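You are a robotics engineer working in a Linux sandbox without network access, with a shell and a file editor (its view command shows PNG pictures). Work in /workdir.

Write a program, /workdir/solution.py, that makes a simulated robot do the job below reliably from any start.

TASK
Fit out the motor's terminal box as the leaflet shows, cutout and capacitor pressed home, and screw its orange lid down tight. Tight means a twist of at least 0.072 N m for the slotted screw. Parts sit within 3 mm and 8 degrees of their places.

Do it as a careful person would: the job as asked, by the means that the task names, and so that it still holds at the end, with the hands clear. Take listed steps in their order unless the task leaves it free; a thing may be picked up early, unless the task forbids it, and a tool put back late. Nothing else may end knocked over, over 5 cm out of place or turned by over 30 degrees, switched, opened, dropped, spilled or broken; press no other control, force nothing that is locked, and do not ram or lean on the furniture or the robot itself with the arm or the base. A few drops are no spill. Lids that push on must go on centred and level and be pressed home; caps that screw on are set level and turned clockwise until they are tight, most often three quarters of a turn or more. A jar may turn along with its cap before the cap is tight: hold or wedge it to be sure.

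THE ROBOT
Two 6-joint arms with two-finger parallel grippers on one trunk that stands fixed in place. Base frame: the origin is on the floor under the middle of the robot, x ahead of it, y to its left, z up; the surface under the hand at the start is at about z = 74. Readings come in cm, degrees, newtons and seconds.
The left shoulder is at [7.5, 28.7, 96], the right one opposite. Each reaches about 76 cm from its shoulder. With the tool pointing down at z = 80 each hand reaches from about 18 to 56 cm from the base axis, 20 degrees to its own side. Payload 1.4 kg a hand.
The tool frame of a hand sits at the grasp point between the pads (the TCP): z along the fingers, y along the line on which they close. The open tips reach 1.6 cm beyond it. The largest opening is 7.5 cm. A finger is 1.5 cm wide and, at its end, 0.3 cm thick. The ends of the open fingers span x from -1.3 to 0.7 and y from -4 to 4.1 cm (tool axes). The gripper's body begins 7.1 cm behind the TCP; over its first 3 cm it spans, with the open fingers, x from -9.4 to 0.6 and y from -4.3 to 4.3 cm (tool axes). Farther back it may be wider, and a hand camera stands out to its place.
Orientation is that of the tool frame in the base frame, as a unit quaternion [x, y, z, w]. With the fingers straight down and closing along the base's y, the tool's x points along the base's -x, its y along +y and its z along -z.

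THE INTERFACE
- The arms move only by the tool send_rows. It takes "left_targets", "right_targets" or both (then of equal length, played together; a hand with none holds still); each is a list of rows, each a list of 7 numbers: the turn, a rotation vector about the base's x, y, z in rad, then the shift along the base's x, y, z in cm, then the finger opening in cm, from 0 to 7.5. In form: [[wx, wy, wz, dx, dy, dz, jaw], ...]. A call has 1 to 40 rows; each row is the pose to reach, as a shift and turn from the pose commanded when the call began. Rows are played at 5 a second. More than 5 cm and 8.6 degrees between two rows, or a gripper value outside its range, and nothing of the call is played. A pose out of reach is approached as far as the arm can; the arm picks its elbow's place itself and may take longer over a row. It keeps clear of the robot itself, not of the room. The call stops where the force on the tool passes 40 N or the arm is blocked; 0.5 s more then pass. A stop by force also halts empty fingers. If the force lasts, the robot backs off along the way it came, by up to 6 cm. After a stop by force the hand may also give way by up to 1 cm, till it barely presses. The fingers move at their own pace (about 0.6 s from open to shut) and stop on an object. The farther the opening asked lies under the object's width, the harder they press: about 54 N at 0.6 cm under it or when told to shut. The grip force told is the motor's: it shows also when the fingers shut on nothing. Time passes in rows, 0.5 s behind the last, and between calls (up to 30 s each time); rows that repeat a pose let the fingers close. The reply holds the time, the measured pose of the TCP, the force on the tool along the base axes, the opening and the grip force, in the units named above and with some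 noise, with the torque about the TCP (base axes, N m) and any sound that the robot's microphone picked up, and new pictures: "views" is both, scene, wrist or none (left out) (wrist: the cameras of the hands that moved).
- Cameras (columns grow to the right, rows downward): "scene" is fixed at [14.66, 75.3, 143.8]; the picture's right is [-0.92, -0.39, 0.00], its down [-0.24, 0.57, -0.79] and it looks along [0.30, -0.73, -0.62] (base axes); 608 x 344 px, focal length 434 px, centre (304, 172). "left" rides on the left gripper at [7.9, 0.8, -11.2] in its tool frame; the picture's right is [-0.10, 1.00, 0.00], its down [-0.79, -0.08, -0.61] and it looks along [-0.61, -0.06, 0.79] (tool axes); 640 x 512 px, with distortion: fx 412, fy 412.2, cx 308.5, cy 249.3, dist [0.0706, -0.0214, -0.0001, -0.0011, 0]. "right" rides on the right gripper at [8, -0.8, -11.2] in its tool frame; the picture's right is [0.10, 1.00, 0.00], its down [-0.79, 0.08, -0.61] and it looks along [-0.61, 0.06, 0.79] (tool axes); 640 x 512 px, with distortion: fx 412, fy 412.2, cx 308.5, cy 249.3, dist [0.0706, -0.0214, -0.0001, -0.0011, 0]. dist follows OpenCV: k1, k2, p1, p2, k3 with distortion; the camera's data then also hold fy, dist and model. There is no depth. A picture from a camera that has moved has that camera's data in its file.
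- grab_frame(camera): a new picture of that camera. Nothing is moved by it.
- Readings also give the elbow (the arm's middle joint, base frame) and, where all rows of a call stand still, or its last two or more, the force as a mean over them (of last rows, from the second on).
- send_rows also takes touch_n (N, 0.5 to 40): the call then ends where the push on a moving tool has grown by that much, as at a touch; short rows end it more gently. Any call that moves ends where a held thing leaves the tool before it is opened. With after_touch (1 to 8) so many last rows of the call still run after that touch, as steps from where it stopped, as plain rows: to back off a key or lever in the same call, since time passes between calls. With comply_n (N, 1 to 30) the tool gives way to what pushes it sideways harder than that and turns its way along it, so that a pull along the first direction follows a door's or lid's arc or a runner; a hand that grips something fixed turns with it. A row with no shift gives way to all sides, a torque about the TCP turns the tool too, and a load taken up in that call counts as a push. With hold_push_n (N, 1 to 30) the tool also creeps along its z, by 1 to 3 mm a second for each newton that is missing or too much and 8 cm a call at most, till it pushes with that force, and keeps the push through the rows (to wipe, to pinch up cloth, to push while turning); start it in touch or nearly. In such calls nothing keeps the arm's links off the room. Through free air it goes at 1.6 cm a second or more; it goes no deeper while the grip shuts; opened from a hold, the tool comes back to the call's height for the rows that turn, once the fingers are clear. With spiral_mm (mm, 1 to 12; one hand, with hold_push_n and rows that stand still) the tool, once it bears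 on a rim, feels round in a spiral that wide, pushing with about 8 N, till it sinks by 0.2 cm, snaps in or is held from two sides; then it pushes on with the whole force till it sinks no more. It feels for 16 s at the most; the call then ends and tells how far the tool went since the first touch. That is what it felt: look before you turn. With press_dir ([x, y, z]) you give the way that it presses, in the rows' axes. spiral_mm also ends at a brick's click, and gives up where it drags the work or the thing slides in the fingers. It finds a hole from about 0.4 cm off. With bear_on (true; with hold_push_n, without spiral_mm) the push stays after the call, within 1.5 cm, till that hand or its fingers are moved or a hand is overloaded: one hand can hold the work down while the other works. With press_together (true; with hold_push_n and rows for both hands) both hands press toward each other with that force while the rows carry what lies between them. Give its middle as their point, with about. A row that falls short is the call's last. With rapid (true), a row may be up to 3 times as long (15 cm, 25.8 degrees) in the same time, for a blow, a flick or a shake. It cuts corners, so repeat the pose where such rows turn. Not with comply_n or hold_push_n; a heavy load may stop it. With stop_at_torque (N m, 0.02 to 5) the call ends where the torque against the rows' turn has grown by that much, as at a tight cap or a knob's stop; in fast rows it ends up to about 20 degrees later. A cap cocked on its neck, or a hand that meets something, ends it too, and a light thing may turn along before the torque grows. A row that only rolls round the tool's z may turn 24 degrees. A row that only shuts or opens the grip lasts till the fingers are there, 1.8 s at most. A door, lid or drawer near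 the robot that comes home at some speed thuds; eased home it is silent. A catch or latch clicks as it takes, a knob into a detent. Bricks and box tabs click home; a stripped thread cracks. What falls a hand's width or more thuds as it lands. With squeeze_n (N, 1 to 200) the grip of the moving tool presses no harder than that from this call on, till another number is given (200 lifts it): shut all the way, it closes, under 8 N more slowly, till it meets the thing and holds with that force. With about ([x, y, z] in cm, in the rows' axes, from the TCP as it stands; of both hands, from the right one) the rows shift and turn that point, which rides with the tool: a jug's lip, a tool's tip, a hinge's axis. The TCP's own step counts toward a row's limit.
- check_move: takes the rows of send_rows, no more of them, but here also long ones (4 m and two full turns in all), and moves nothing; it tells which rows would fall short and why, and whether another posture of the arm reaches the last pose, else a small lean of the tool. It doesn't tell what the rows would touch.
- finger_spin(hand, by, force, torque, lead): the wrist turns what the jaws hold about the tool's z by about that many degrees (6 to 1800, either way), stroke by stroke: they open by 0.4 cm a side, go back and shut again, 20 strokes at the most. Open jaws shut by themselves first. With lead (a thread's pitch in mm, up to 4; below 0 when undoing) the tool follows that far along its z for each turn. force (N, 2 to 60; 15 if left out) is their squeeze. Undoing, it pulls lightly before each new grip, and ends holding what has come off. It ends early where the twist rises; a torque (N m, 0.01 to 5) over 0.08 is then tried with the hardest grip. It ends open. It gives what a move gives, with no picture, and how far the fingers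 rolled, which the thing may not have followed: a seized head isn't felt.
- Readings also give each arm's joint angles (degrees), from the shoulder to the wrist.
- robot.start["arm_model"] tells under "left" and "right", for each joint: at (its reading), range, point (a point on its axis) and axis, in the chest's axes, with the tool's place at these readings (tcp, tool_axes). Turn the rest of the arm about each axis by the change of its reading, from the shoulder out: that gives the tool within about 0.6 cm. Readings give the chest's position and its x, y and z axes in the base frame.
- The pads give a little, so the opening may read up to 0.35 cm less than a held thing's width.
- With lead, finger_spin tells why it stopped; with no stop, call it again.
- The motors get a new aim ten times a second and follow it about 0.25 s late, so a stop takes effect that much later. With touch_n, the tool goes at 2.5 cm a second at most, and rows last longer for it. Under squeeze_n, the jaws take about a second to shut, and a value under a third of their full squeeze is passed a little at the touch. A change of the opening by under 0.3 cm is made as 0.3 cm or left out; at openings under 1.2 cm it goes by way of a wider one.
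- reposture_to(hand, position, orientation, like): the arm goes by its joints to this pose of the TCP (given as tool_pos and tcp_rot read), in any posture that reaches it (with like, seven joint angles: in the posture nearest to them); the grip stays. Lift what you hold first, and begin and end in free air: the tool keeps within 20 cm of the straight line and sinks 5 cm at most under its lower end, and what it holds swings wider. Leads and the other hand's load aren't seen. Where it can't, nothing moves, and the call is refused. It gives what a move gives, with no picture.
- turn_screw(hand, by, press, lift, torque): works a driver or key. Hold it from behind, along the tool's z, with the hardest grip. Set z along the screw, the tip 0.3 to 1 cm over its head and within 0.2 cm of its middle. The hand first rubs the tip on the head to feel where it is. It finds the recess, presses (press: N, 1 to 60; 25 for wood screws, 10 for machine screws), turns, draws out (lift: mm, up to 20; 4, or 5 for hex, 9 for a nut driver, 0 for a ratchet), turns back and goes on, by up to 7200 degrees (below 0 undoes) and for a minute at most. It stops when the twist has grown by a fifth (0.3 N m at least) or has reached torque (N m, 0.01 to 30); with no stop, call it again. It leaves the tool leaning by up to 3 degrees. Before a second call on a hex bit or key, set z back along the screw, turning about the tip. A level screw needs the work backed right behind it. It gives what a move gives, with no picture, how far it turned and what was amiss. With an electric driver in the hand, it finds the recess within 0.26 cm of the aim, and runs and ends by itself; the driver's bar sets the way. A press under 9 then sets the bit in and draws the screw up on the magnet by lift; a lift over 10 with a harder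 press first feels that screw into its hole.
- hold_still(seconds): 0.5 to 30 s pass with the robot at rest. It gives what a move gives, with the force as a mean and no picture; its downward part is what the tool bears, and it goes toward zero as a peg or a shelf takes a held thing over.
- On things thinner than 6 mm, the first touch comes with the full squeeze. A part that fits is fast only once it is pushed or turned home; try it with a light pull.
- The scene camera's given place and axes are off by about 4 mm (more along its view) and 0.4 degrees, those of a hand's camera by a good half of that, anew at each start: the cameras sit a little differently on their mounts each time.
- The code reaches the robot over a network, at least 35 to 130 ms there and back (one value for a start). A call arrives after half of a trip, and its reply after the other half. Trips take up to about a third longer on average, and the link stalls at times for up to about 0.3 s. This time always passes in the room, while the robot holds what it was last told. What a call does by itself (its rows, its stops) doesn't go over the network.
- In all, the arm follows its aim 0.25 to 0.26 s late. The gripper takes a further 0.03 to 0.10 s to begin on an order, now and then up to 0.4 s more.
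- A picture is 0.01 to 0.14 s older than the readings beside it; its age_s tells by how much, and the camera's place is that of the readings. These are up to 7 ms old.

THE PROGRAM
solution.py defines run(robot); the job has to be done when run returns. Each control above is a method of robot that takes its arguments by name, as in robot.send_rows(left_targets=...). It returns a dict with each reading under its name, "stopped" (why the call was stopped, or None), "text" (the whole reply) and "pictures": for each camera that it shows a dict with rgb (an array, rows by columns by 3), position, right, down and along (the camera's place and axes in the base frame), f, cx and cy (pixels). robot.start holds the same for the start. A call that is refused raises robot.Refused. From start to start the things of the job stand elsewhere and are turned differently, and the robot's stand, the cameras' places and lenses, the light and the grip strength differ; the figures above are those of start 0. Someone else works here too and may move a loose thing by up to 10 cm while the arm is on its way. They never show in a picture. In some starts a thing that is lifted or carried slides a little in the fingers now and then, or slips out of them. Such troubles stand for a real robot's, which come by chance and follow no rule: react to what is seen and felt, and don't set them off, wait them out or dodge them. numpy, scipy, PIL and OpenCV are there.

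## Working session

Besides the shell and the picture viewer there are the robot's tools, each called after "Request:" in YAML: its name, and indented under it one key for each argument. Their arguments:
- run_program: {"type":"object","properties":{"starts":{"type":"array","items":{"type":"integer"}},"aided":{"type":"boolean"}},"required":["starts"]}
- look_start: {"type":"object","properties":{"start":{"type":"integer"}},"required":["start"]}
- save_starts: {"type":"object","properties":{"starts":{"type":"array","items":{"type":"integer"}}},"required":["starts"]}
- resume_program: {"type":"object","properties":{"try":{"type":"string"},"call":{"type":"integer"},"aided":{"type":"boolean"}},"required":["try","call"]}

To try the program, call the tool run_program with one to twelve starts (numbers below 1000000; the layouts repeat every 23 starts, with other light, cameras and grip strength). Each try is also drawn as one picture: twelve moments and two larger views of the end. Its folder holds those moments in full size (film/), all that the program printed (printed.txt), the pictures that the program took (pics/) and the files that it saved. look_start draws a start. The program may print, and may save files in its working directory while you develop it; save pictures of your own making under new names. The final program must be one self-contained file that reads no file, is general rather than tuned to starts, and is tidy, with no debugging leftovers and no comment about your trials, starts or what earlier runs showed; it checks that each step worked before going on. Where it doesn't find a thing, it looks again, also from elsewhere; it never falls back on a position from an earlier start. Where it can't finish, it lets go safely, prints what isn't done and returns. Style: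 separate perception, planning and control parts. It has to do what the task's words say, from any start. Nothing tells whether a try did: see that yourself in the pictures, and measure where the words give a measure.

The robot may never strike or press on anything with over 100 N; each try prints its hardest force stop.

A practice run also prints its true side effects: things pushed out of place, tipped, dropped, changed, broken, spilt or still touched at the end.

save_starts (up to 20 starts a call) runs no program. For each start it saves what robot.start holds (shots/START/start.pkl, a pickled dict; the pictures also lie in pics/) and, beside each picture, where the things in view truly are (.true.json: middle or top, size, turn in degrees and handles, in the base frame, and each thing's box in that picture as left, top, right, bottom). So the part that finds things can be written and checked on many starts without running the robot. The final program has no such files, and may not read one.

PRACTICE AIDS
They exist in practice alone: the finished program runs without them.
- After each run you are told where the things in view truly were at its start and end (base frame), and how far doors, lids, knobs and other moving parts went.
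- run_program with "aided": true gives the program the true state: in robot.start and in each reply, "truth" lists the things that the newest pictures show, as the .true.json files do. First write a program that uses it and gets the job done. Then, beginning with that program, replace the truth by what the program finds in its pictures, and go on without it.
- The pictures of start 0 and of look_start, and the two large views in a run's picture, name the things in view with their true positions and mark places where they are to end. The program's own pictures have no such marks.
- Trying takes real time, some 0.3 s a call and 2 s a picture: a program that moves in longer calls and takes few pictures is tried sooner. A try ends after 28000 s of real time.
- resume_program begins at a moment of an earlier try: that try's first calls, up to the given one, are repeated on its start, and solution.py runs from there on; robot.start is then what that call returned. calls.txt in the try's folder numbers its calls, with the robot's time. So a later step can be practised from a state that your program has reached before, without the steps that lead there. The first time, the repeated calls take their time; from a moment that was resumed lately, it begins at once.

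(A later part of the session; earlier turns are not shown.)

```bash
cd /workdir && cat src/40_planning.py | head -c 29000
```

```text
# ======================================================================================
# Planning: what is in the way, free paths, viewpoints, grasps and regrasps.
# ======================================================================================

FAR, BENCH_SPARE, BENCH_RISE, RAKE_RISE = 4.0, 1.2, 2.5, 1.2
STROKE_OPENING, STROKE_LIFT = 1.8, 1.5
JOINT_REACH = np.array([40.0, 40.0, 35.0, 22.0, 16.0, 10.0])


class Obstacle:
    """A cuboid whose edges along its z may be rounded, as far as to a cylinder."""

    def __init__(self, pose, half, rounding=0.0):
        self.pose, self.half, self.rounding = pose, np.array(half, float), rounding
        self.extent = np.abs(pose[:3, :3]) @ self.half

    def distance(self, points):
        out = np.abs((points - self.pose[:3, 3]) @ self.pose[:3, :3]) - self.half
        section = out[:, :2] + self.rounding
        side = np.linalg.norm(np.maximum(section, 0), axis=1) + np.minimum(section.max(1), 0) - self.rounding
        return np.hypot(np.maximum(side, 0), np.maximum(out[:, 2], 0)) + np.minimum(np.maximum(side, out[:, 2]), 0)


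def bounds(pose, points):
    low, high = np.min(points, 0), np.max(points, 0)
    return Obstacle(pose @ frame(pos=(low + high) / 2), (high - low) / 2)


def part_obstacles(part, pose):
    if part is CAPACITOR:
        return [Obstacle(pose @ frame(rx(90), (0, -0.2, 0)), (1.5, 1.5, 3.1), 1.5)]
    return [bounds(pose, solid) for solid in part.shape.solids] if part is LID else [bounds(pose, part.shape.points)]


def motor_obstacles(box, slack):
    def barrel(y0, y1, radius):
        return Obstacle(box @ frame(rx(90), (0, (y0 + y1) / 2, -8.3)), (radius, radius, (y1 - y0) / 2), radius)

    things = [barrel(-7, 7, 5.7 - slack), barrel(7, 10, 5.0 - slack), barrel(-9.6, -7, 3.6), barrel(-11.8, -9, 0.8)]
    things += [bounds(box, MOTOR_FOOT)] + [bounds(box, s) for s in BOX.solids]
    things += [Obstacle(box @ shift(x, y, -1.2), (0.6, 0.6, 1.2), 0.6) for x, y, _ in HOLES]
    things += [bounds(box, cuboid(-0.9, 0.9, -1.1, 1.1, -0.6, 0) + SOCKET)]
    for side in (-1, 1):
        things += [bounds(box, cuboid(x - 0.25, x + 0.25, side, side * 1.8, 0, 2.1) + CLIPS) for x in (-1.65, 1.65)]
    return things


DECK = bounds(np.eye(4), np.vstack([PLATFORM.points - 0.3, PLATFORM.points + 0.3]))
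STAND = [DECK, Obstacle(shift(-3, 0, 130), (4, 4, 42), 4), Obstacle(shift(5, 0, 60), (9, 9, 27), 9)]
ARM_RADII = np.array([3.9, 3.3, 4.5, 4, 4, 4.5, 5, 5, 4, 4, 4])


def ball_grid(xs, ys, z, radius):
    return [(x, y, z, radius) for x in xs for y in ys]


def hand_balls(name, opening):
    """Spheres (x, y, z, radius) in the tool's frame that stand for the fingers, the gripper and its camera."""
    sections, balls = np.vstack([FINGER, FINGER_ROOT[1:]])[::-1], []
    for z in (1.37, 1.0, 0.55, 0.0, -0.7, -1.5, -2.4, -3.5, -4.8, -6.2):
        back, front, thick = (np.interp(z, sections[:, 0], sections[:, k]) for k in (1, 2, 3))
        count = int(np.ceil((front - back - thick) / max(0.45, 0.9 * thick))) + 1
        xs = np.linspace(back + thick / 2, front - thick / 2, count)
        balls += ball_grid(xs, np.array([-1, 1]) * (opening + thick) / 2, z, thick / 2 * (1 if z > -1 else 1.25))
    balls += ball_grid(np.linspace(-8.3, -0.5, 4), np.linspace(-3.3, 3.3, 4), -8.5, 1.9)
    camera = CAMERA_MOUNT[name][:3, 3] - CAMERA_MOUNT[name][:3, 2]
    balls += [(*camera, 2.4), (-4.4, 0, -12.5, 3.7), (-4.4, 0, -16.6, 4.0)]
    return np.array(balls + ball_grid((0.8, 2.8, 4.8), (camera[1] / 2,), -12.0, 1.1))


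def carried_balls(part, grip):
    axes = [np.linspace(a, b, int((b - a) / 1.6) + 2) for a, b in zip(part.low, part.high)]
    points = np.stack(np.meshgrid(*axes), -1).reshape(-1, 3)
    return np.c_[apply(grip, points), np.full(len(points), 0.1)]


def place_balls(arm, postures, balls):
    """Centres and radii of the hand's spheres and then the arm's, for an array of postures."""
    tool, axes, joints = arm.chain(postures)
    shoulder, elbow, pitch, wrist = (joints[:, k] for k in (1, 2, 3, 4))
    links = [wrist + 6.0 * axes[:, 4], wrist + 3.5 * axes[:, 4]]
    links += [pitch + t * (elbow - pitch) for t in (0, 0.2, 0.4, 0.6, 0.8, 1)]
    links += [shoulder + t * (elbow - shoulder) for t in (0.7, 0.45, 0.2)]
    return np.concatenate([apply(tool, balls[:, :3]), np.stack(links, 1)], 1), np.r_[balls[:, 3], ARM_RADII]


def arm_obstacles(arm, posture, opening):
    """An arm at rest, for the other one to keep away from."""
    tool, _, joints = arm.chain(posture)
    things = [bounds(tool, cuboid(-9.4, 1, -3 - opening / 2, 3 + opening / 2, -20, TIP_Z))]
    things += [bounds(tool, cuboid(0, 11, -3, 3, -14.5, -9.5))]
    for a, b in zip(joints[1:4], joints[2:5]):
        turn = Rotation.align_vectors([b - a], [Z])[0].as_matrix()
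        things.append(Obstacle(frame(turn, (a + b) / 2), (5.5, 5.5, np.linalg.norm(b - a) / 2 + 5), 5.5))
    return things


class Space:
    """The room in which one arm may move."""

    def __init__(self, arm, obstacles, floor=TABLE_Z):
        self.arm, self.name, self.obstacles, self.floor = arm, arm.name, STAND + list(obstacles), floor

    def distance(self, points, reach):
        """How far points are from the nearest obstacle, where that is less than reach."""
        gap = np.full(len(points), float(reach))
        low, high = points.min(0) - reach, points.max(0) + reach
        for thing in self.obstacles:
            centre = thing.pose[:3, 3]
            if np.all(centre + thing.extent > low) and np.all(centre - thing.extent < high):
                near = np.flatnonzero(np.abs(points[:, 2] - centre[2]) < thing.extent[2] + reach)
                near = near[np.all(np.abs(points[near, :2] - centre[:2]) < thing.extent[:2] + reach, 1)]
                gap[near] = np.minimum(gap[near], thing.distance(points[near]))
        return gap

    def gaps(self, postures, balls):
        """The clearance of each of the hand's spheres, then of the arm's, for each posture."""
        centres, radii = place_balls(self.arm, postures, balls)
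        gap = self.distance(centres.reshape(-1, 3), FAR + 5).reshape(centres.shape[:2])
        gap = np.minimum(gap, centres[..., 2] - self.floor)
        hand = slice(0, len(balls))
        for own in (centres[:, -1:], centres[:, -2:-1], centres[:, -3:-2], self.arm.base - 2 * Z):
            gap[:, hand] = np.minimum(gap[:, hand], np.linalg.norm(centres[:, hand] - own, axis=2) - 5.5)
        return np.minimum(gap - radii, FAR)[:, :-1]

    def clearance(self, postures, balls):
        return self.gaps(np.atleast_2d(postures), balls).min(1)

    def strain(self, postures):
        """A cost that grows towards the joints' limits and a straight elbow; infinite beyond them."""
        room = self.arm.room(postures)
        bend = np.degrees(postures[..., 2] - JOINT_LOW[2])
        cost = (np.maximum(11 - room, 0) / 6) ** 2 + (np.maximum(26 - bend, 0) / 15) ** 2
        return np.where(room > 3, cost, np.inf)

    def work_cost(self, tools, opening, touch=0.1, penalty=np.inf):
        """The cost of working at these tool poses. Only the fingertips may come as close as touch; whatever comes
        too close adds the penalty."""
        postures = self.arm.solve(tools)
        cost = self.strain(postures)
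        open_ = np.flatnonzero(np.isfinite(cost))
        if len(open_):
            balls = hand_balls(self.name, opening)
            need = np.r_[np.interp(balls[:, 2], (-7, -2, 0.5), (0.6, 0.3, touch)), np.ones(len(ARM_RADII) - 1)]
            spare = (self.gaps(postures[open_], balls) - need) / (need + 0.3 - touch)
            least = spare.min(1)
            cost[open_] += 1.5 * np.maximum(1 - least, 0) ** 2 + np.where(least > 0, 0, penalty)
        return cost

    def in_view(self, tools, point):
        """Whether the hand's camera has a free line of sight to a point from these tool poses."""
        cameras = (tools @ CAMERA_MOUNT[self.name])[:, None, :3, 3]
        way = cameras + np.linspace(0.2, 0.9, 8)[:, None] * (point - cameras)
        return self.distance(way.reshape(-1, 3), 1).reshape(len(tools), -1).min(1) > 0.3


def resampled(path, step):
    """Postures at even steps along a path, with its two ends."""
    way = np.r_[0, np.cumsum(np.linalg.norm(np.diff(path, axis=0) * JOINT_REACH, axis=1))]
    at = np.linspace(0, way[-1], int(way[-1] / step) + 2)
    return np.stack([np.interp(at, way, angles) for angles in np.transpose(path)], 1)


def between(a, b):
    return resampled([a, b], 1.5)[1:]


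class Route:
    """The search for postures from start to goal that keep a margin, except near these two."""

    def __init__(self, space, start, goal, balls, margin, rng):
        self.space, self.balls, self.margin, self.rng = space, balls, margin, rng
        self.ends = np.array([start, goal])
        self.at_ends = space.clearance(self.ends, balls) - 0.15

    def free_count(self, steps):
        """How many of these postures are free before the first that is not."""
        away = np.linalg.norm((steps[:, None] - self.ends) * JOINT_REACH, axis=2)
        need = np.minimum(self.margin, (self.at_ends + 0.06 * self.margin * away).min(1))
        for begin in range(0, len(steps), 12):
            blocked = self.space.clearance(steps[begin : begin + 12], self.balls) < need[begin : begin + 12]
            if blocked.any():
                return begin + blocked.argmax()
        return len(steps)

    def grow(self, tree, target):
        """Extends a tree of paths towards a posture; returns the share of the way that it got."""
        path = min(tree, key=lambda p: np.linalg.norm((p[-1] - target) * JOINT_REACH))
        steps = between(path[-1], target)
        count = self.free_count(steps)
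        if count:
            tree.append(np.vstack([path, steps if count == len(steps) else steps[: count * 2 // 3 + 1]]))
        return count / len(steps)

    def straightened(self, path):
        """A path with as few detours of any joint as random short cuts leave."""
        for _ in range(80):
            i, j = np.sort(np.clip(self.rng.integers(-5, len(path) + 5, 2), 0, len(path) - 1))
            joints = self.rng.random(6) < self.rng.choice([0.3, 0.7, 1.0])
            if j - i > 2 and joints.any():
                cut = resampled(np.where(joints, np.linspace(path[i], path[j], j - i + 1), path[i : j + 1]), 1.5)
                if self.free_count(cut) == len(cut):
                    path = np.vstack([path[:i], cut, path[j + 1 :]])
        return path

    def find(self, rounds):
        trees = [[end[None]] for end in self.ends]
        if self.grow(trees[0], self.ends[1]) == 1:
            return self.ends
        low, high = self.space.arm.limits()
        low, high = np.minimum(low + 0.07, self.ends.min(0)), np.maximum(high - 0.07, self.ends.max(0))
        for k in range(rounds):
            own, other, spread = trees[k % 2], trees[1 - k % 2], self.rng.choice([0.15, 0.4, 0.9])
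            target = np.clip(self.ends[k % 2] + self.rng.normal(0, spread, 6) - (0, spread, 0, 0, 0, 0), low, high)
            if self.grow(own, target) > 0 and self.grow(other, own[-1][-1]) == 1:
                return resampled(self.straightened(np.vstack([trees[0][-1], trees[1][-1][-2::-1]])), 2.8)
        return None


def way_out(space, posture, balls, later):
    """Postures on a straight way up or back from one that is close to things, to where the later spheres have room."""
    tool, best = space.arm.forward(posture), (space.clearance(posture, later)[0] + 0.1, posture[None])
    for way in (Z, unit(Z - tool[:3, 2]), -tool[:3, 2]) * bool(best[0] < 2.3):
        line = np.vstack([posture, space.arm.solve(frame(pos=np.outer(np.arange(1, 6), way)) @ tool)])
        smooth = (np.abs(np.diff(line, axis=0)).max(1) < 0.25) & (space.arm.room(line[1:]) > 2)
        for last in 1 + np.flatnonzero(np.cumprod(smooth & (np.diff(space.clearance(line, balls)) > -0.1))):
            best = max(best, (min(space.clearance(line[last], later)[0], 2.5) - 0.03 * last, line[: last + 1]), key=first)
    return best[1]


def plan_path(space, start, goal, balls, rng):
    """Postures that lead to a goal, closely spaced near things so that the arm goes slowly there; or None."""
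    for margin, rounds in ((3.0, 120), (1.8, 250), (0.9, 400)):
        path = Route(space, start, goal, balls, margin, rng).find(rounds)
        if path is not None:
            legs = [resampled(path[k : k + 2], 1.2)[1:] for k in range(len(path) - 1)]
            return np.vstack([leg[np.r_[space.clearance(leg, balls)[:-1] < 1.8, True]] for leg in legs])
    return None


Grasps = collections.namedtuple("Grasps", "tool width cost")


@functools.lru_cache(maxsize=None)
def all_grasps(part):
    """All ways to hold a part: the tool's pose in the part's frame, the width and a cost for each."""
    tools, widths, costs = [], [], []
    for rank, (axis, width, centres) in enumerate(part.holds):
        across = unit(np.cross(axis, X if axis[1] else Y))
        for side in (axis, -axis):
            turns = np.array([np.cross(side, across), side, across]).T @ ry(np.arange(0, 360, 5))
            for off_centre, centre in enumerate(centres):
                for shallow, (x, z) in enumerate(part.pads):
                    tools.append(frame(turns, centre - turns @ (x, 0, z)))
                    widths += [width] * len(turns)
                    costs += [0.3 * rank + 0.4 * shallow + 0.6 * (off_centre > 0)] * len(turns)
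    return Grasps(np.vstack(tools), np.array(widths), np.array(costs))


def lean_of(tools):
    return np.degrees(np.arccos(np.clip(-tools[..., 2, 2], -1, 1)))


def lean_cost(tools):
    """Upright tools are preferred, and those whose camera looks down on the work."""
    lean = lean_of(tools)
    sight = np.degrees(np.arccos(np.clip(0.5 * tools[..., 2, 0] - 0.866 * tools[..., 2, 2], -1, 1)))
    return np.where(lean < 66, (lean / 40) ** 2 + (sight / 65) ** 4, np.inf)


class Station:
    """A pose at which a part is taken or left, with the jaws' spare opening, the height to come from, how near
    the fingertips may come to things, the tool's lean beyond which the part is hard to keep hold of, and the
    station at which the part comes to rest once it is let go."""

    def __init__(self, pose, spare, rise, touch=0.1, steepest=90):
        self.pose, self.spare, self.rise, self.touch, self.steepest = pose, spare, rise, touch, steepest
        self.settles = self

    def rough_costs(self, space, grasps):
        tools = self.pose @ grasps.tool
        cost = lean_cost(tools) + 0.8 * np.maximum(lean_of(tools) - self.steepest, 0)
        open_ = np.flatnonzero(np.isfinite(cost))
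        cost[open_] += space.strain(space.arm.solve(tools[open_]))
        if DECK.distance(self.pose[None, :3, 3])[0] < 16:
            cameras = (shift(z=self.rise) @ tools @ CAMERA_MOUNT[space.name])[:, :3, 3]
            for share in np.linspace(0.2, 0.9, 8):
                cost[DECK.distance(cameras + share * (self.pose[:3, 3] - cameras)) < 0.6] = np.inf
        return cost

    def costs(self, space, grasps, wanted):
        """The cost of each wanted grasp here, with the straight way up from it."""
        cost = np.where(wanted, self.rough_costs(space, grasps), np.inf)
        for width in np.unique(grasps.width):
            opening = min(width + self.spare, FULL_OPENING)
            for height, weight in ((0, 1.0), (self.rise, 0.3), (self.rise / 3, 0.0)):
                open_ = np.flatnonzero(np.isfinite(cost) & (grasps.width == width))
                more = space.work_cost(shift(z=height) @ self.pose @ grasps.tool[open_], opening, self.touch)
                cost[open_] += np.where(np.isfinite(more), weight * np.minimum(more, 99), np.inf)
        return cost


def on_bench(part, pose):
    return Station(pose, BENCH_SPARE, BENCH_RISE, -0.05 if part is SCREW else 0.15)


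def bench_stops(part, rests, space, clutter, box, count=4):
    """Stations at free places of the bench, in every direction that fits: some that are easy to reach for each
    arm, and some for both. A part that has to be turned over may also be let go while it still leans."""
    steps, core = np.arange(-38, 39), min(part.radius, part.high[0] + 1.0)
    places = np.array([(x, y, 0) for x in steps for y in steps]) + (*box[:2, 3], TABLE_Z + 0.5)
    places = places[clutter.bare_around(places, max(int(core), 4))]
    room = space.distance(places, 20) - core
    left, right = (np.abs(np.linalg.norm((places - base)[:, :2], axis=1) - 36) for base in ARM_BASE.values())
    merit = np.where(room > 1.0, 3 * np.sqrt(room.clip(0, 10)), -np.inf) - 0.8 * np.maximum(9 - clutter.inland(places), 0)
    ways = [(rest, twin) for rest in rests for twin in ((0, 180) if part.yaw_range(rest) > 180 and rest else (0,))]
    poses, body = [], carried_balls(part, np.eye(4))[:, :3]
    for effort in [np.maximum(left, right), left, right] * count:
        if np.isfinite(merit).any():
            place = places[np.argmax(merit - 0.3 * effort)]
            merit[np.linalg.norm(places - place, axis=1) < 6] = -np.inf
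            poses += [part.resting(rest, place, yaw) @ frame(rz(twin)) for yaw in range(0, 360, 30) for rest, twin in ways]
    stops = [on_bench(part, pose) for pose in poses if space.distance(apply(pose, body), 3).min() > 1.3]
    turned_over = any(0 < rest < len(FLAT_RESTS) for rest in rests)
    for flat, tip in zip(stops * turned_over, itertools.cycle((ry(13), rx(13), ry(-13), rx(-13), ry(13)))):
        tipped = flat.pose @ frame(tip)
        if np.abs(flat.pose[2, :3]).max() > 0.99:
            stops.append(on_bench(part, shift(z=TABLE_Z - apply(tipped, part.shape.points)[:, 2].min()) @ tipped))
            stops[-1].settles = flat
    return stops


class Move:
    """One pick and place: by which hand, with which grasp, and whereto. The jaws come with the tool at a pose in
    the part's frame; if that is askew, they turn the part as they shut and it ends with another grip. A move with
    a stroke doesn't grip at all, but rakes the part along the bench."""

    def __init__(self, hand, tool, width, target, final, cost):
        self.hand, self.tool, self.width, self.target, self.final, self.cost = hand, tool, width, target, final, cost
        self.grip, self.opening, self.askew, self.sink = inverse(tool), min(width + BENCH_SPARE, FULL_OPENING), False, 0.0
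        self.stroke = None

    def doubtful(self):
        return self.askew and self.cost > 8


def plan_moves(part, source, goals, stops, spaces, bias=0.0):
    """The cheapest chain of moves from a station to one of the goals, by way of stops on the bench if needed."""
    grasps = all_grasps(part)
    own = np.tile(grasps.cost + 4.0, len(spaces))
    everything = np.ones(len(own), bool)

    def exact(station, wanted):
        return np.concatenate([station.costs(s, grasps, w) for s, w in zip(spaces, np.split(wanted, len(spaces)))])

    def move(column, target, final, cost):
        hand, index = divmod(column, len(grasps.cost))
        return Move(spaces[hand].name, grasps.tool[index], grasps.width[index], target, final, cost)

    take = exact(source, everything) + own + bias
    at_goals = np.array([exact(goal, everything) for goal in goals])
    leave = 2 * at_goals.min(0)
    if not (np.isfinite(take).any() and np.isfinite(leave).any()):
        return None
    column = int(np.argmin(take + leave))
    best = [move(column, goals[at_goals[:, column].argmin()], True, (take + leave)[column])]
    if best[0].cost < take.min() + leave.min() + 4.0:
        return best
    stops = stops()
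    table = np.array([np.concatenate([s.rough_costs(space, grasps) for space in spaces]) for s in stops])
    checked, settled = np.zeros(len(stops), bool), np.array([stops.index(stop.settles) for stop in stops], int)
    for most in (2, 3, 4):
        while len(stops):
            held, rested = [take], []
            for _ in range(most - 1):
                rested.append((held[-1] + table).min(1))
                held.append((rested[-1][:, None] + table[settled]).min(0) + own)
            column = int(np.argmin(held[-1] + leave))
            cost = (held[-1] + leave)[column]
            if not cost < best[0].cost:
                break
            moves, used = [move(column, goals[at_goals[:, column].argmin()], True, cost)], []
            for before, at_stop in zip(held[-2::-1], rested[::-1]):
                used.append(int(np.argmin(at_stop + table[settled, column])))
                column = int(np.argmin(before + table[used[-1]]))
                moves.insert(0, move(column, stops[used[-1]], False, cost))
            used += list(settled[used])
            if checked[used].all():
                best = moves
                break
            for row in set(used):
                if not checked[row]:
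                    table[row], checked[row] = exact(stops[row], np.isfinite(table[row])), True
        if np.isfinite(best[0].cost):
            return best
    return None


def cheapest_ways(kind, ways, rng):
    """The cheapest ways of a kind and their costs, found by varying the better ones of a lot less and less."""
    ways = ways[np.isfinite(kind.poses(ways)[2])][:1500]
    for spread in np.geomspace(0.16, 0.02, 2 * len(kind.steps) - 2 if len(ways) else 0):
        ways = ways[np.argsort(kind.costs(ways, 10))[:30]]
        varied = np.repeat(ways, 10, 0) + rng.normal(0, spread, (10 * len(ways), len(kind.steps))) * kind.steps
        ways = np.vstack([ways, np.clip(varied, *kind.bounds)])
    best = sorted(zip(kind.costs(ways, np.inf), ways), key=first)[:8] if len(ways) else []
    return [(cost, way, kind) for cost, way in best if np.isfinite(cost)]


class Pinches:
    """Ways to pinch a lying part askew. Each is a square grasp's number, the shares of the greatest tilt and yaw
    by which the tool is turned away from that, and how far the jaws push the part along the bench as they shut."""

    steps = (12, 1, 1, 2)

    def __init__(self, thing, space, width, spare):
        self.thing, self.space, self.width, self.opening = thing, space, width, min(width + spare, FULL_OPENING)
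        self.crowded = Space(space.arm, space.obstacles + part_obstacles(thing.part, thing.pose))
        self.grasps = all_grasps(thing.part)
        squares, balls = thing.pose @ self.grasps.tool, hand_balls(space.name, width)
        clear = (apply(squares, balls[:, :3])[..., 2] - balls[:, 3])[:, balls[:, 2] < -7].min(1) > TABLE_Z + 0.5
        self.level = np.flatnonzero(clear & (self.grasps.width == width) & (np.abs(squares[:, 2, 1]) < 0.3))
        self.bounds = (0, -1, -1, -1), (len(self.level) - 1, 1, 1, 1)

    def poses(self, ways):
        """The shut tool's poses with the fingertips clear of the bench, the grips that result, and their costs."""
        part, chosen, (tilt, yaw, push) = self.thing.part, self.level[ways[:, 0].astype(int)], ways[:, 1:].T
        square, most = self.thing.pose @ self.grasps.tool[chosen], (18, 28) if part is LID else (58, 50)
        facing, pivot = rz(heading(square[:, :3, 1].T)), apply(square, [Z])[:, 0]
        turn = rz(most[1] * yaw) @ facing @ ry(most[0] * tilt) @ np.swapaxes(facing, 1, 2)
        tools = frame(turn, pivot) @ frame(pos=-pivot) @ square
        lowest = apply(tools, finger_shape(self.width).points)[..., 2].min(1)
        back = frame(pos=np.outer(np.maximum(TABLE_Z - lowest, 0) / np.minimum(tools[:, 2, 2], -0.1), Z))
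        tools, grips = tools @ back, inverse(self.grasps.tool[chosen] @ back)
        tools[:, :2, 3] += push[:, None] * unit(tools[:, :2, 1])
        depth = apply(grips, part.holds[0][2][:1])[:, 0, 2] * (part is not LID)
        cost = self.grasps.cost[chosen] + 5 * (tilt**2 + yaw**2 + push**2) + 8 * np.maximum(depth - 1.2, 0) + lean_cost(tools) / 2
        return tools, grips, np.where(depth < TIP_Z + 0.1, cost + self.space.strain(self.space.arm.solve(tools)), np.inf)

    def sinks(self, tools):
        return (self.opening - self.width) / 2 * np.abs(tools[..., 2, 1])

    def costs(self, ways, penalty):
        tools, _, cost = self.poses(ways)
        low, high = (frame(pos=np.outer(self.sinks(tools) + z, Z)) @ tools for z in (0.3, BENCH_RISE))
        cost += sum(self.crowded.work_cost(raised, self.opening, 0.25, penalty) for raised in (low, high)) / 2
        cost[~self.space.in_view(high, self.thing.pose[:3, 3] + Z / 2)] += penalty
        return cost + self.space.work_cost(tools, self.width, -0.05, penalty) + self.opening - self.width

    def best(self, rng):
        return cheapest_ways(self, rng.uniform(*self.bounds, (25000, 4)) * (1, 1, 1, 0.3), rng) if len(self.level) else []


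def plan_fetch(thing, stops, spaces, rng):
    """A move that brings a part which cannot be gripped squarely to a better place on the bench; or None."""
    stops = [on_bench(thing.part, shift(z=0.3) @ s.pose) for s in stops if np.linalg.norm((s.pose - thing.pose)[:2, 3]) > 5]
    widths = np.unique(all_grasps(thing.part).width)
    kinds = [Pinches(thing, *choice) for choice in itertools.product(spaces, widths, (1.6, 2.6))]
    options = [option for kind in kinds for option in kind.best(rng)]
    for anyhow, (cost, way, kind) in itertools.product((False, True), sorted(options, key=first)[:16]):
        (tool,), (grip,), _ = kind.poses(way[None])
        choices = [any_way_up(stop, thing.part, grip, kind.width) for stop in stops] if anyhow else stops
        stop, sink = easiest_stop(choices, kind.space, grip, kind.width), kind.sinks(tool)
        if stop:
            move = Move(kind.space.name, inverse(thing.pose) @ shift(z=sink) @ tool, kind.width, stop, False, cost)
            move.grip, move.opening, move.askew, move.sink = grip, kind.opening, True, sink
            return move
    return None


class Rakes:
    """Ways to rake a part along the bench with the shut fingertips. Each is the number of one of the given shifts,
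    the tool's turn (about the vertical, down from it and about itself), its height as a share of the greatest, the
    gap to the part that it starts with, and the share of the shift that it makes."""

    steps = (6, 50, 40, 60, 2, 2, 2)

    def __init__(self, thing, space, shifts, efforts):
        self.space, self.shifts, self.efforts = space, np.array(shifts), np.array(efforts)
        self.body, self.centre = apply(thing.pose, thing.part.shape.points) - thing.pose[:3, 3], thing.pose[:3, 3]
        self.top = min(self.centre[2] + self.body[:, 2].max() - TABLE_Z, 3.0)
        depths = np.arange(TIP_Z, -2.5, -0.15)
        back, front, thick = (np.interp(-depths, -FINGER[:, 0], FINGER[:, k]) for k in (1, 2, 3))
        self.outline = np.vstack([np.c_[x, side * thick, depths] for x in (back, front) for side in (-1, 1)])
        self.bounds = (0, -200, 0, -200, 0, 0, 0.4), (len(shifts) - 0.01, 200, 72, 200, 1, 0.8, 1)

    def poses(self, ways):
        """The tool's poses just behind the part, the shifts from there on, and their costs."""
        chosen, (around, lean, roll, height, gap, share) = ways[:, 0].astype(int), ways[:, 1:].T
        tools, ahead = frame(rz(around) @ ry(lean) @ rz(roll) @ DOWN), unit(self.shifts[chosen])
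        tools[:, 2, 3] = height * (self.top - 0.1) - apply(tools, finger_shape(0).points)[..., 2].min(1)
        fingers = apply(tools, self.outline)
        lead = np.where(fingers[..., 2] < self.top, np.einsum("npi,ni->np", fingers, ahead), -99)
        touching = lead > lead.max(1, keepdims=True) - 0.4
        contact = np.einsum("npi,np->ni", fingers, touching / touching.sum(1, keepdims=True))
        behind = gap - (ahead @ self.body.T).min(1) + lead.max(1) - np.sum(contact * ahead, 1)
        tools[:, :3, 3] += (self.centre - contact - behind[:, None] * ahead) * (1, 1, 0) + TABLE_Z * Z
        broadside = np.abs(np.sum(unit(tools[:, :2, 1]) * ahead[:, :2], 1))
        cost = self.efforts[chosen] + contact[:, 2] + 2 * height + 3 * (3 - gap - broadside - share) + (lean / 55) ** 2
        cost += self.space.strain(self.space.arm.solve(tools))
        return tools, share[:, None] * self.shifts[chosen] + gap[:, None] * ahead, cost

    def costs(self, ways, penalty):
        tools, shifts, cost = self.poses(ways)
        for share, height in ((0, RAKE_RISE), (0, 0.3), (0.5, 0.3), (1, 0.3)):
            cost += 1.5 * self.space.work_cost(frame(pos=share * shifts + height * Z) @ tools, 0, 0.1, penalty)
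        return cost


def grip_chance(thing, place, spaces):
    """For which share of the turns that it may get a part can be gripped squarely at a place."""
    stations = [on_bench(thing.part, thing.part.resting(thing.rest, place, yaw)) for yaw in range(0, 360, 52)]
    return np.mean([any(np.isfinite(s.costs(space, all_grasps(thing.part), True)).any() for space in spaces) for s in stations])


def plan_rake(thing, spaces, clutter, rng):
    """A move that rakes a part towards a free place at which it is easier to grip; or None."""
    here, body = thing.pose[:3, 3], apply(thing.pose, carried_balls(thing.part, np.eye(4))[:, :3]) + 0.3 * Z
    room, inland = spaces[0].distance(body
```

```bash
cd /workdir && cat src/40_planning.py | tail -c +29001
```

```text
, 2).min(), clutter.inland(here)
    shifts, efforts = [], []
    for ahead in rz(np.arange(0, 360, 20)) @ X:
        options = []
        for length in range(1, 14):
            if spaces[0].distance(body + length * ahead, 2).min() < min(room, 1.0) - 0.2:
                break
            if length % 3 == 1 and length > 1 and clutter.inland(here + length * ahead) >= min(inland, thing.part.radius + 4):
                options.append((0.3 * length + 8 * (1 - grip_chance(thing, here + length * ahead, spaces)), length))
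        if options and min(options)[0] < 8.5:
            efforts.append(min(options)[0])
            shifts.append(min(options)[1] * ahead)
    kinds = [Rakes(thing, space, shifts, efforts) for space in spaces if shifts]
    options = [option for kind in kinds for option in cheapest_ways(kind, rng.uniform(*kind.bounds, (15000, 7)), rng)]
    if not options:
        return None
    cost, way, kind = min(options, key=first)
    (tool,), (stroke,), _ = kind.poses(way[None])
    move = Move(kind.space.name, inverse(thing.pose) @ tool, 0.0, None, False, cost)
    move.opening, move.stroke = 0.0, stroke
    return move


def plan_topple(thing, spaces, clutter, rng):
    """A move that tips a standing screw over, by a short stroke at the height of its shank; or None."""
    lying = Thing(SCREW, 0, shift(*thing.pose[:3, 3]))
    move = plan_rake(lying, spaces, clutter, rng)
    if move:
        move.tool, move.stroke = inverse(thing.pose) @ shift(z=1.35) @ lying.pose @ move.tool, 3.5 * unit(move.stroke)
    return move


def easiest_stop(stops, space, grip, width):
    """The station at which a part that is held like this is best set down, upright if possible; or None."""
    grasp = Grasps(inverse(grip)[None], np.array([width]), [0])
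    costs = [stop.costs(space, grasp, True)[0] + 3 * (stop.pose[2, 2] < 0.9) for stop in stops]
    return stops[int(np.argmin(costs))] if np.isfinite(costs).any() else None


def any_way_up(stop, part, grip, width):
    """A station near a stop at which an upright tool brings a part down to the bench, however it is held."""
    tool = frame(rz(heading((stop.pose @ inverse(grip))[:3, 1]) - 90) @ DOWN, stop.pose[:3, 3])
    lowest = apply(tool, np.vstack([apply(grip, part.shape.points), finger_shape(width).points]))[:, 2].min()
    return Station(shift(z=TABLE_Z + 0.2 - lowest) @ tool @ grip, 0.5, stop.rise, -0.2)


def viewpoints(space, target, distances, rng, steepest, judge=None, count=5000, keep=300):
    """Postures from which the hand's camera has a free view of a point, each with a cost; judge may add to
    the costs of the camera's poses."""
    slant, around, spin = steepest * np.sqrt(rng.random(count)), *rng.uniform(0, 360, (2, count))
    camera = rz(around) @ ry(180 - slant) @ rz(spin)
    sight = camera @ unit(Z - 0.27 * Y)
    distance = rng.uniform(*distances, count)
    eyes = target - sight * distance[:, None]
    postures = space.arm.solve(frame(camera, eyes) @ inverse(CAMERA_MOUNT[space.name]))
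    cost = space.strain(postures) + (np.degrees(np.arccos(-sight[:, 2])) / steepest) ** 2 + distance / distances[1]
    cost += judge(frame(camera, eyes)) if judge else 0
    keep = np.argsort(cost)[: min(keep, np.isfinite(cost).sum())]
    if not len(keep):
        return postures[:0], cost[:0]
    postures, cost, eyes = postures[keep], cost[keep], eyes[keep]
    way = target + (eyes - target)[:, None] * np.linspace(0.2, 1, 12)[:, None]
    in_sight = space.distance(way.reshape(-1, 3), 2).reshape(len(eyes), -1).min(1) > 1.2
    good = in_sight & (space.clearance(postures, hand_balls(space.name, FULL_OPENING)) > 2.5)
    return postures[good], cost[good]


def spread_out(postures, cost, count, used=()):
    """Some of the postures, as unlike each other and the used ones as can be had cheaply."""
    chosen = list(used)
    for _ in range(min(count, len(postures))):
        apart = np.linalg.norm(postures[:, None] - np.array(chosen), axis=2).min(1) if chosen else 0
        chosen.append(postures[np.argmax(apart - 0.25 * cost)])
    return chosen[len(used) :]


def tour(postures, start):
    left = list(postures)
    while left:
        start = left.pop(int(np.argmin(np.linalg.norm((np.array(left) - start) * JOINT_REACH, axis=1))))
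        yield start


def in_sight(view, camera, points, box):
    """Which points on the bench a camera with this view's lens would show clearly."""
    local, eye = apply(inverse(camera), points), camera[:3, 3]
    distance = np.linalg.norm(local, axis=1)
    clear = (local[:, 2] > 1) & (distance < 55) & (eye[2] - points[:, 2] > 0.55 * distance)
    clear &= view.sees(view.lens(local), 20)
    into_box = inverse(box)
    clear[clear] = ~PLATFORM.hides(points[clear], eye, -1.5)
    clear[clear] = ~MOTOR.hides(apply(into_box, points[clear]), apply(into_box, [eye])[0], -1.5)
    return clear


def plan_sweep(spaces, lenses, views, points, box, rng, times=2, most=16):
    """Postures for each arm from which, together with the views so far, the points are all seen often enough."""
    wanted = np.full(len(points), times) - sum(in_sight(view, view.pose, points, box).astype(int) for view in views)
    options = []
    for space in spaces:
        postures = np.radians(rng.uniform((-110, -45, 40, 0, -50, -110), (110, 55, 130, 85, 50, 110), (2500, 6)))
        postures = postures[space.strain(postures) < 1]
        postures = postures[space.clearance(postures, hand_balls(space.name, FULL_OPENING)) > 2.5][:350]
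        cameras = space.arm.forward(postures) @ CAMERA_MOUNT[space.name]
        options += [(space.name, q, in_sight(lenses[space.name], c, points, box)) for q, c in zip(postures, cameras)]
    chosen = {space.name: [] for space in spaces}
    for _ in range(most):
        gains = np.array([seen for _, _, seen in options]) @ np.maximum(wanted, 0) ** 2
        if gains.max() < 6:
            break
        name, posture, seen = options.pop(int(gains.argmax()))
        chosen[name].append(posture)
        wanted = wanted - seen
    return chosen


def fingertips(tilt):
    """The pose of a leaning tool whose fingertips rest on the origin, with their pads' lowest part above it."""
    rot = DOWN @ ry(tilt)
    corners = np.array([(x, 0, z) for z, *edges, _ in FINGER[:2] for x in edges]) @ rot.T
    along = np.interp(tilt, (-45, -20, -8, 0, 8, 20, 43), (0.57, 0.4, 0.2, 0, -0.3, -0.5, -0.8))
    pad = rot @ (along, 0, np.interp(tilt, (20, 43), (TIP_Z, 1.2)))
    return frame(rot, (-pad[0], 0, -corners[:, 2].min()))


def plan_press(spaces, top, newtons, opening, yaws):
    """The arm and the tool's pose for pressing on a pose's origin; None if there is none. At a yaw of zero the
    fingers close along the pose's y."""
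    tools = top @ np.array([frame(rz(yaw)) @ fingertips(tilt) for yaw in yaws for tilt in range(-40, 31, 5)])
    point, options = top[:3, 3], []
    for space in spaces:
        postures = space.arm.solve(tools)
        give = space.arm.give(postures, point, newtons)
        cost = lean_cost(tools) + space.strain(postures + give) + 3 * np.linalg.norm(give, axis=1)
        for height in (0.3, 3.0):
            cost += space.work_cost(shift(z=height) @ tools, opening)
        options.append((cost.min(), space.name, tools[cost.argmin()]))
    cost, name, tool = min(options, key=first)
    return (name, tool) if np.isfinite(cost) else None


def plan_strokes(spaces, hole):
    """The arm and the tool's poses for the longest clockwise turn of a screw's head; None if it is too short."""
    yaws, options = np.arange(720, 0, -5), [(10, None)]
    for space in spaces:
        for tilt in range(-70, 46, 5):
            tools = frame(rz(yaws), hole) @ fingertips(tilt)
            cost = sum(space.work_cost(shift(z=z) @ tools[:72], STROKE_OPENING, 0.1) for z in (0.3, STROKE_LIFT))
            smooth = np.abs(np.diff(space.arm.solve(tools), axis=0, prepend=0)).max(1) < 0.3
            runs, count = ndimage.label(np.tile(np.isfinite(cost), 2) & smooth)
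            for run in (np.flatnonzero(runs == k + 1)[:40] for k in range(count)):
                merit = 5 * (len(run) - 1) / (1 + 0.02 * cost[run % 72].mean() + 0.1 * (tilt > 0) + 0.03 * max(-45 - tilt, 0))
                options.append((merit, (space.name, tools[run])))
    return max(options, key=first)[1]


class Doubt:
    """Guesses at how far a held part truly is from where the pictures put it, which is least sure along the line
    of sight. Each touch-down that is stopped makes some of them less likely."""

    def __init__(self, sight, spread, rng, count=4000):
        self.errors = spread * (rng.normal(0, 0.04, (count, 3)) + 0.11 * rng.standard_t(3, (count, 1)) * sight)
        self.weights = np.full(count, 1 / count)

    def stopped_at(self, offset, ledges):
        truly = offset + self.errors
        aside = np.linalg.norm(truly[:, :2], axis=1)
        chance = 0.004 + 0.08 * ((truly[:, 2] < max(ledges)) & (aside < 0.2))
        for height, (inner, outer) in ledges.items():
            over = (0.15 + ramp(aside - inner, -0.045, 0.045)) * (1 - ramp(aside - outer, 0, 0.1))
            chance += over * np.exp(-0.5 * ((truly[:, 2] - height) / 0.06) ** 2)
        self.weights *= chance
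        self.weights /= self.weights.sum()

    def chance_below(self, height, level):
        return self.weights @ (height + self.errors[:, 2] < level)

    def aim(self, rng):
        """The seeming offset at which the part most likely is right over its seat."""
        tried = self.errors[rng.choice(len(self.errors), 150, p=self.weights)]
        near = np.exp(-np.sum((tried[:, None, :2] - self.errors[:, :2]) ** 2, 2) / (2 * 0.06**2)) * self.weights
        best = near[near.sum(1).argmax()]
        return -best @ self.errors / best.sum()
```

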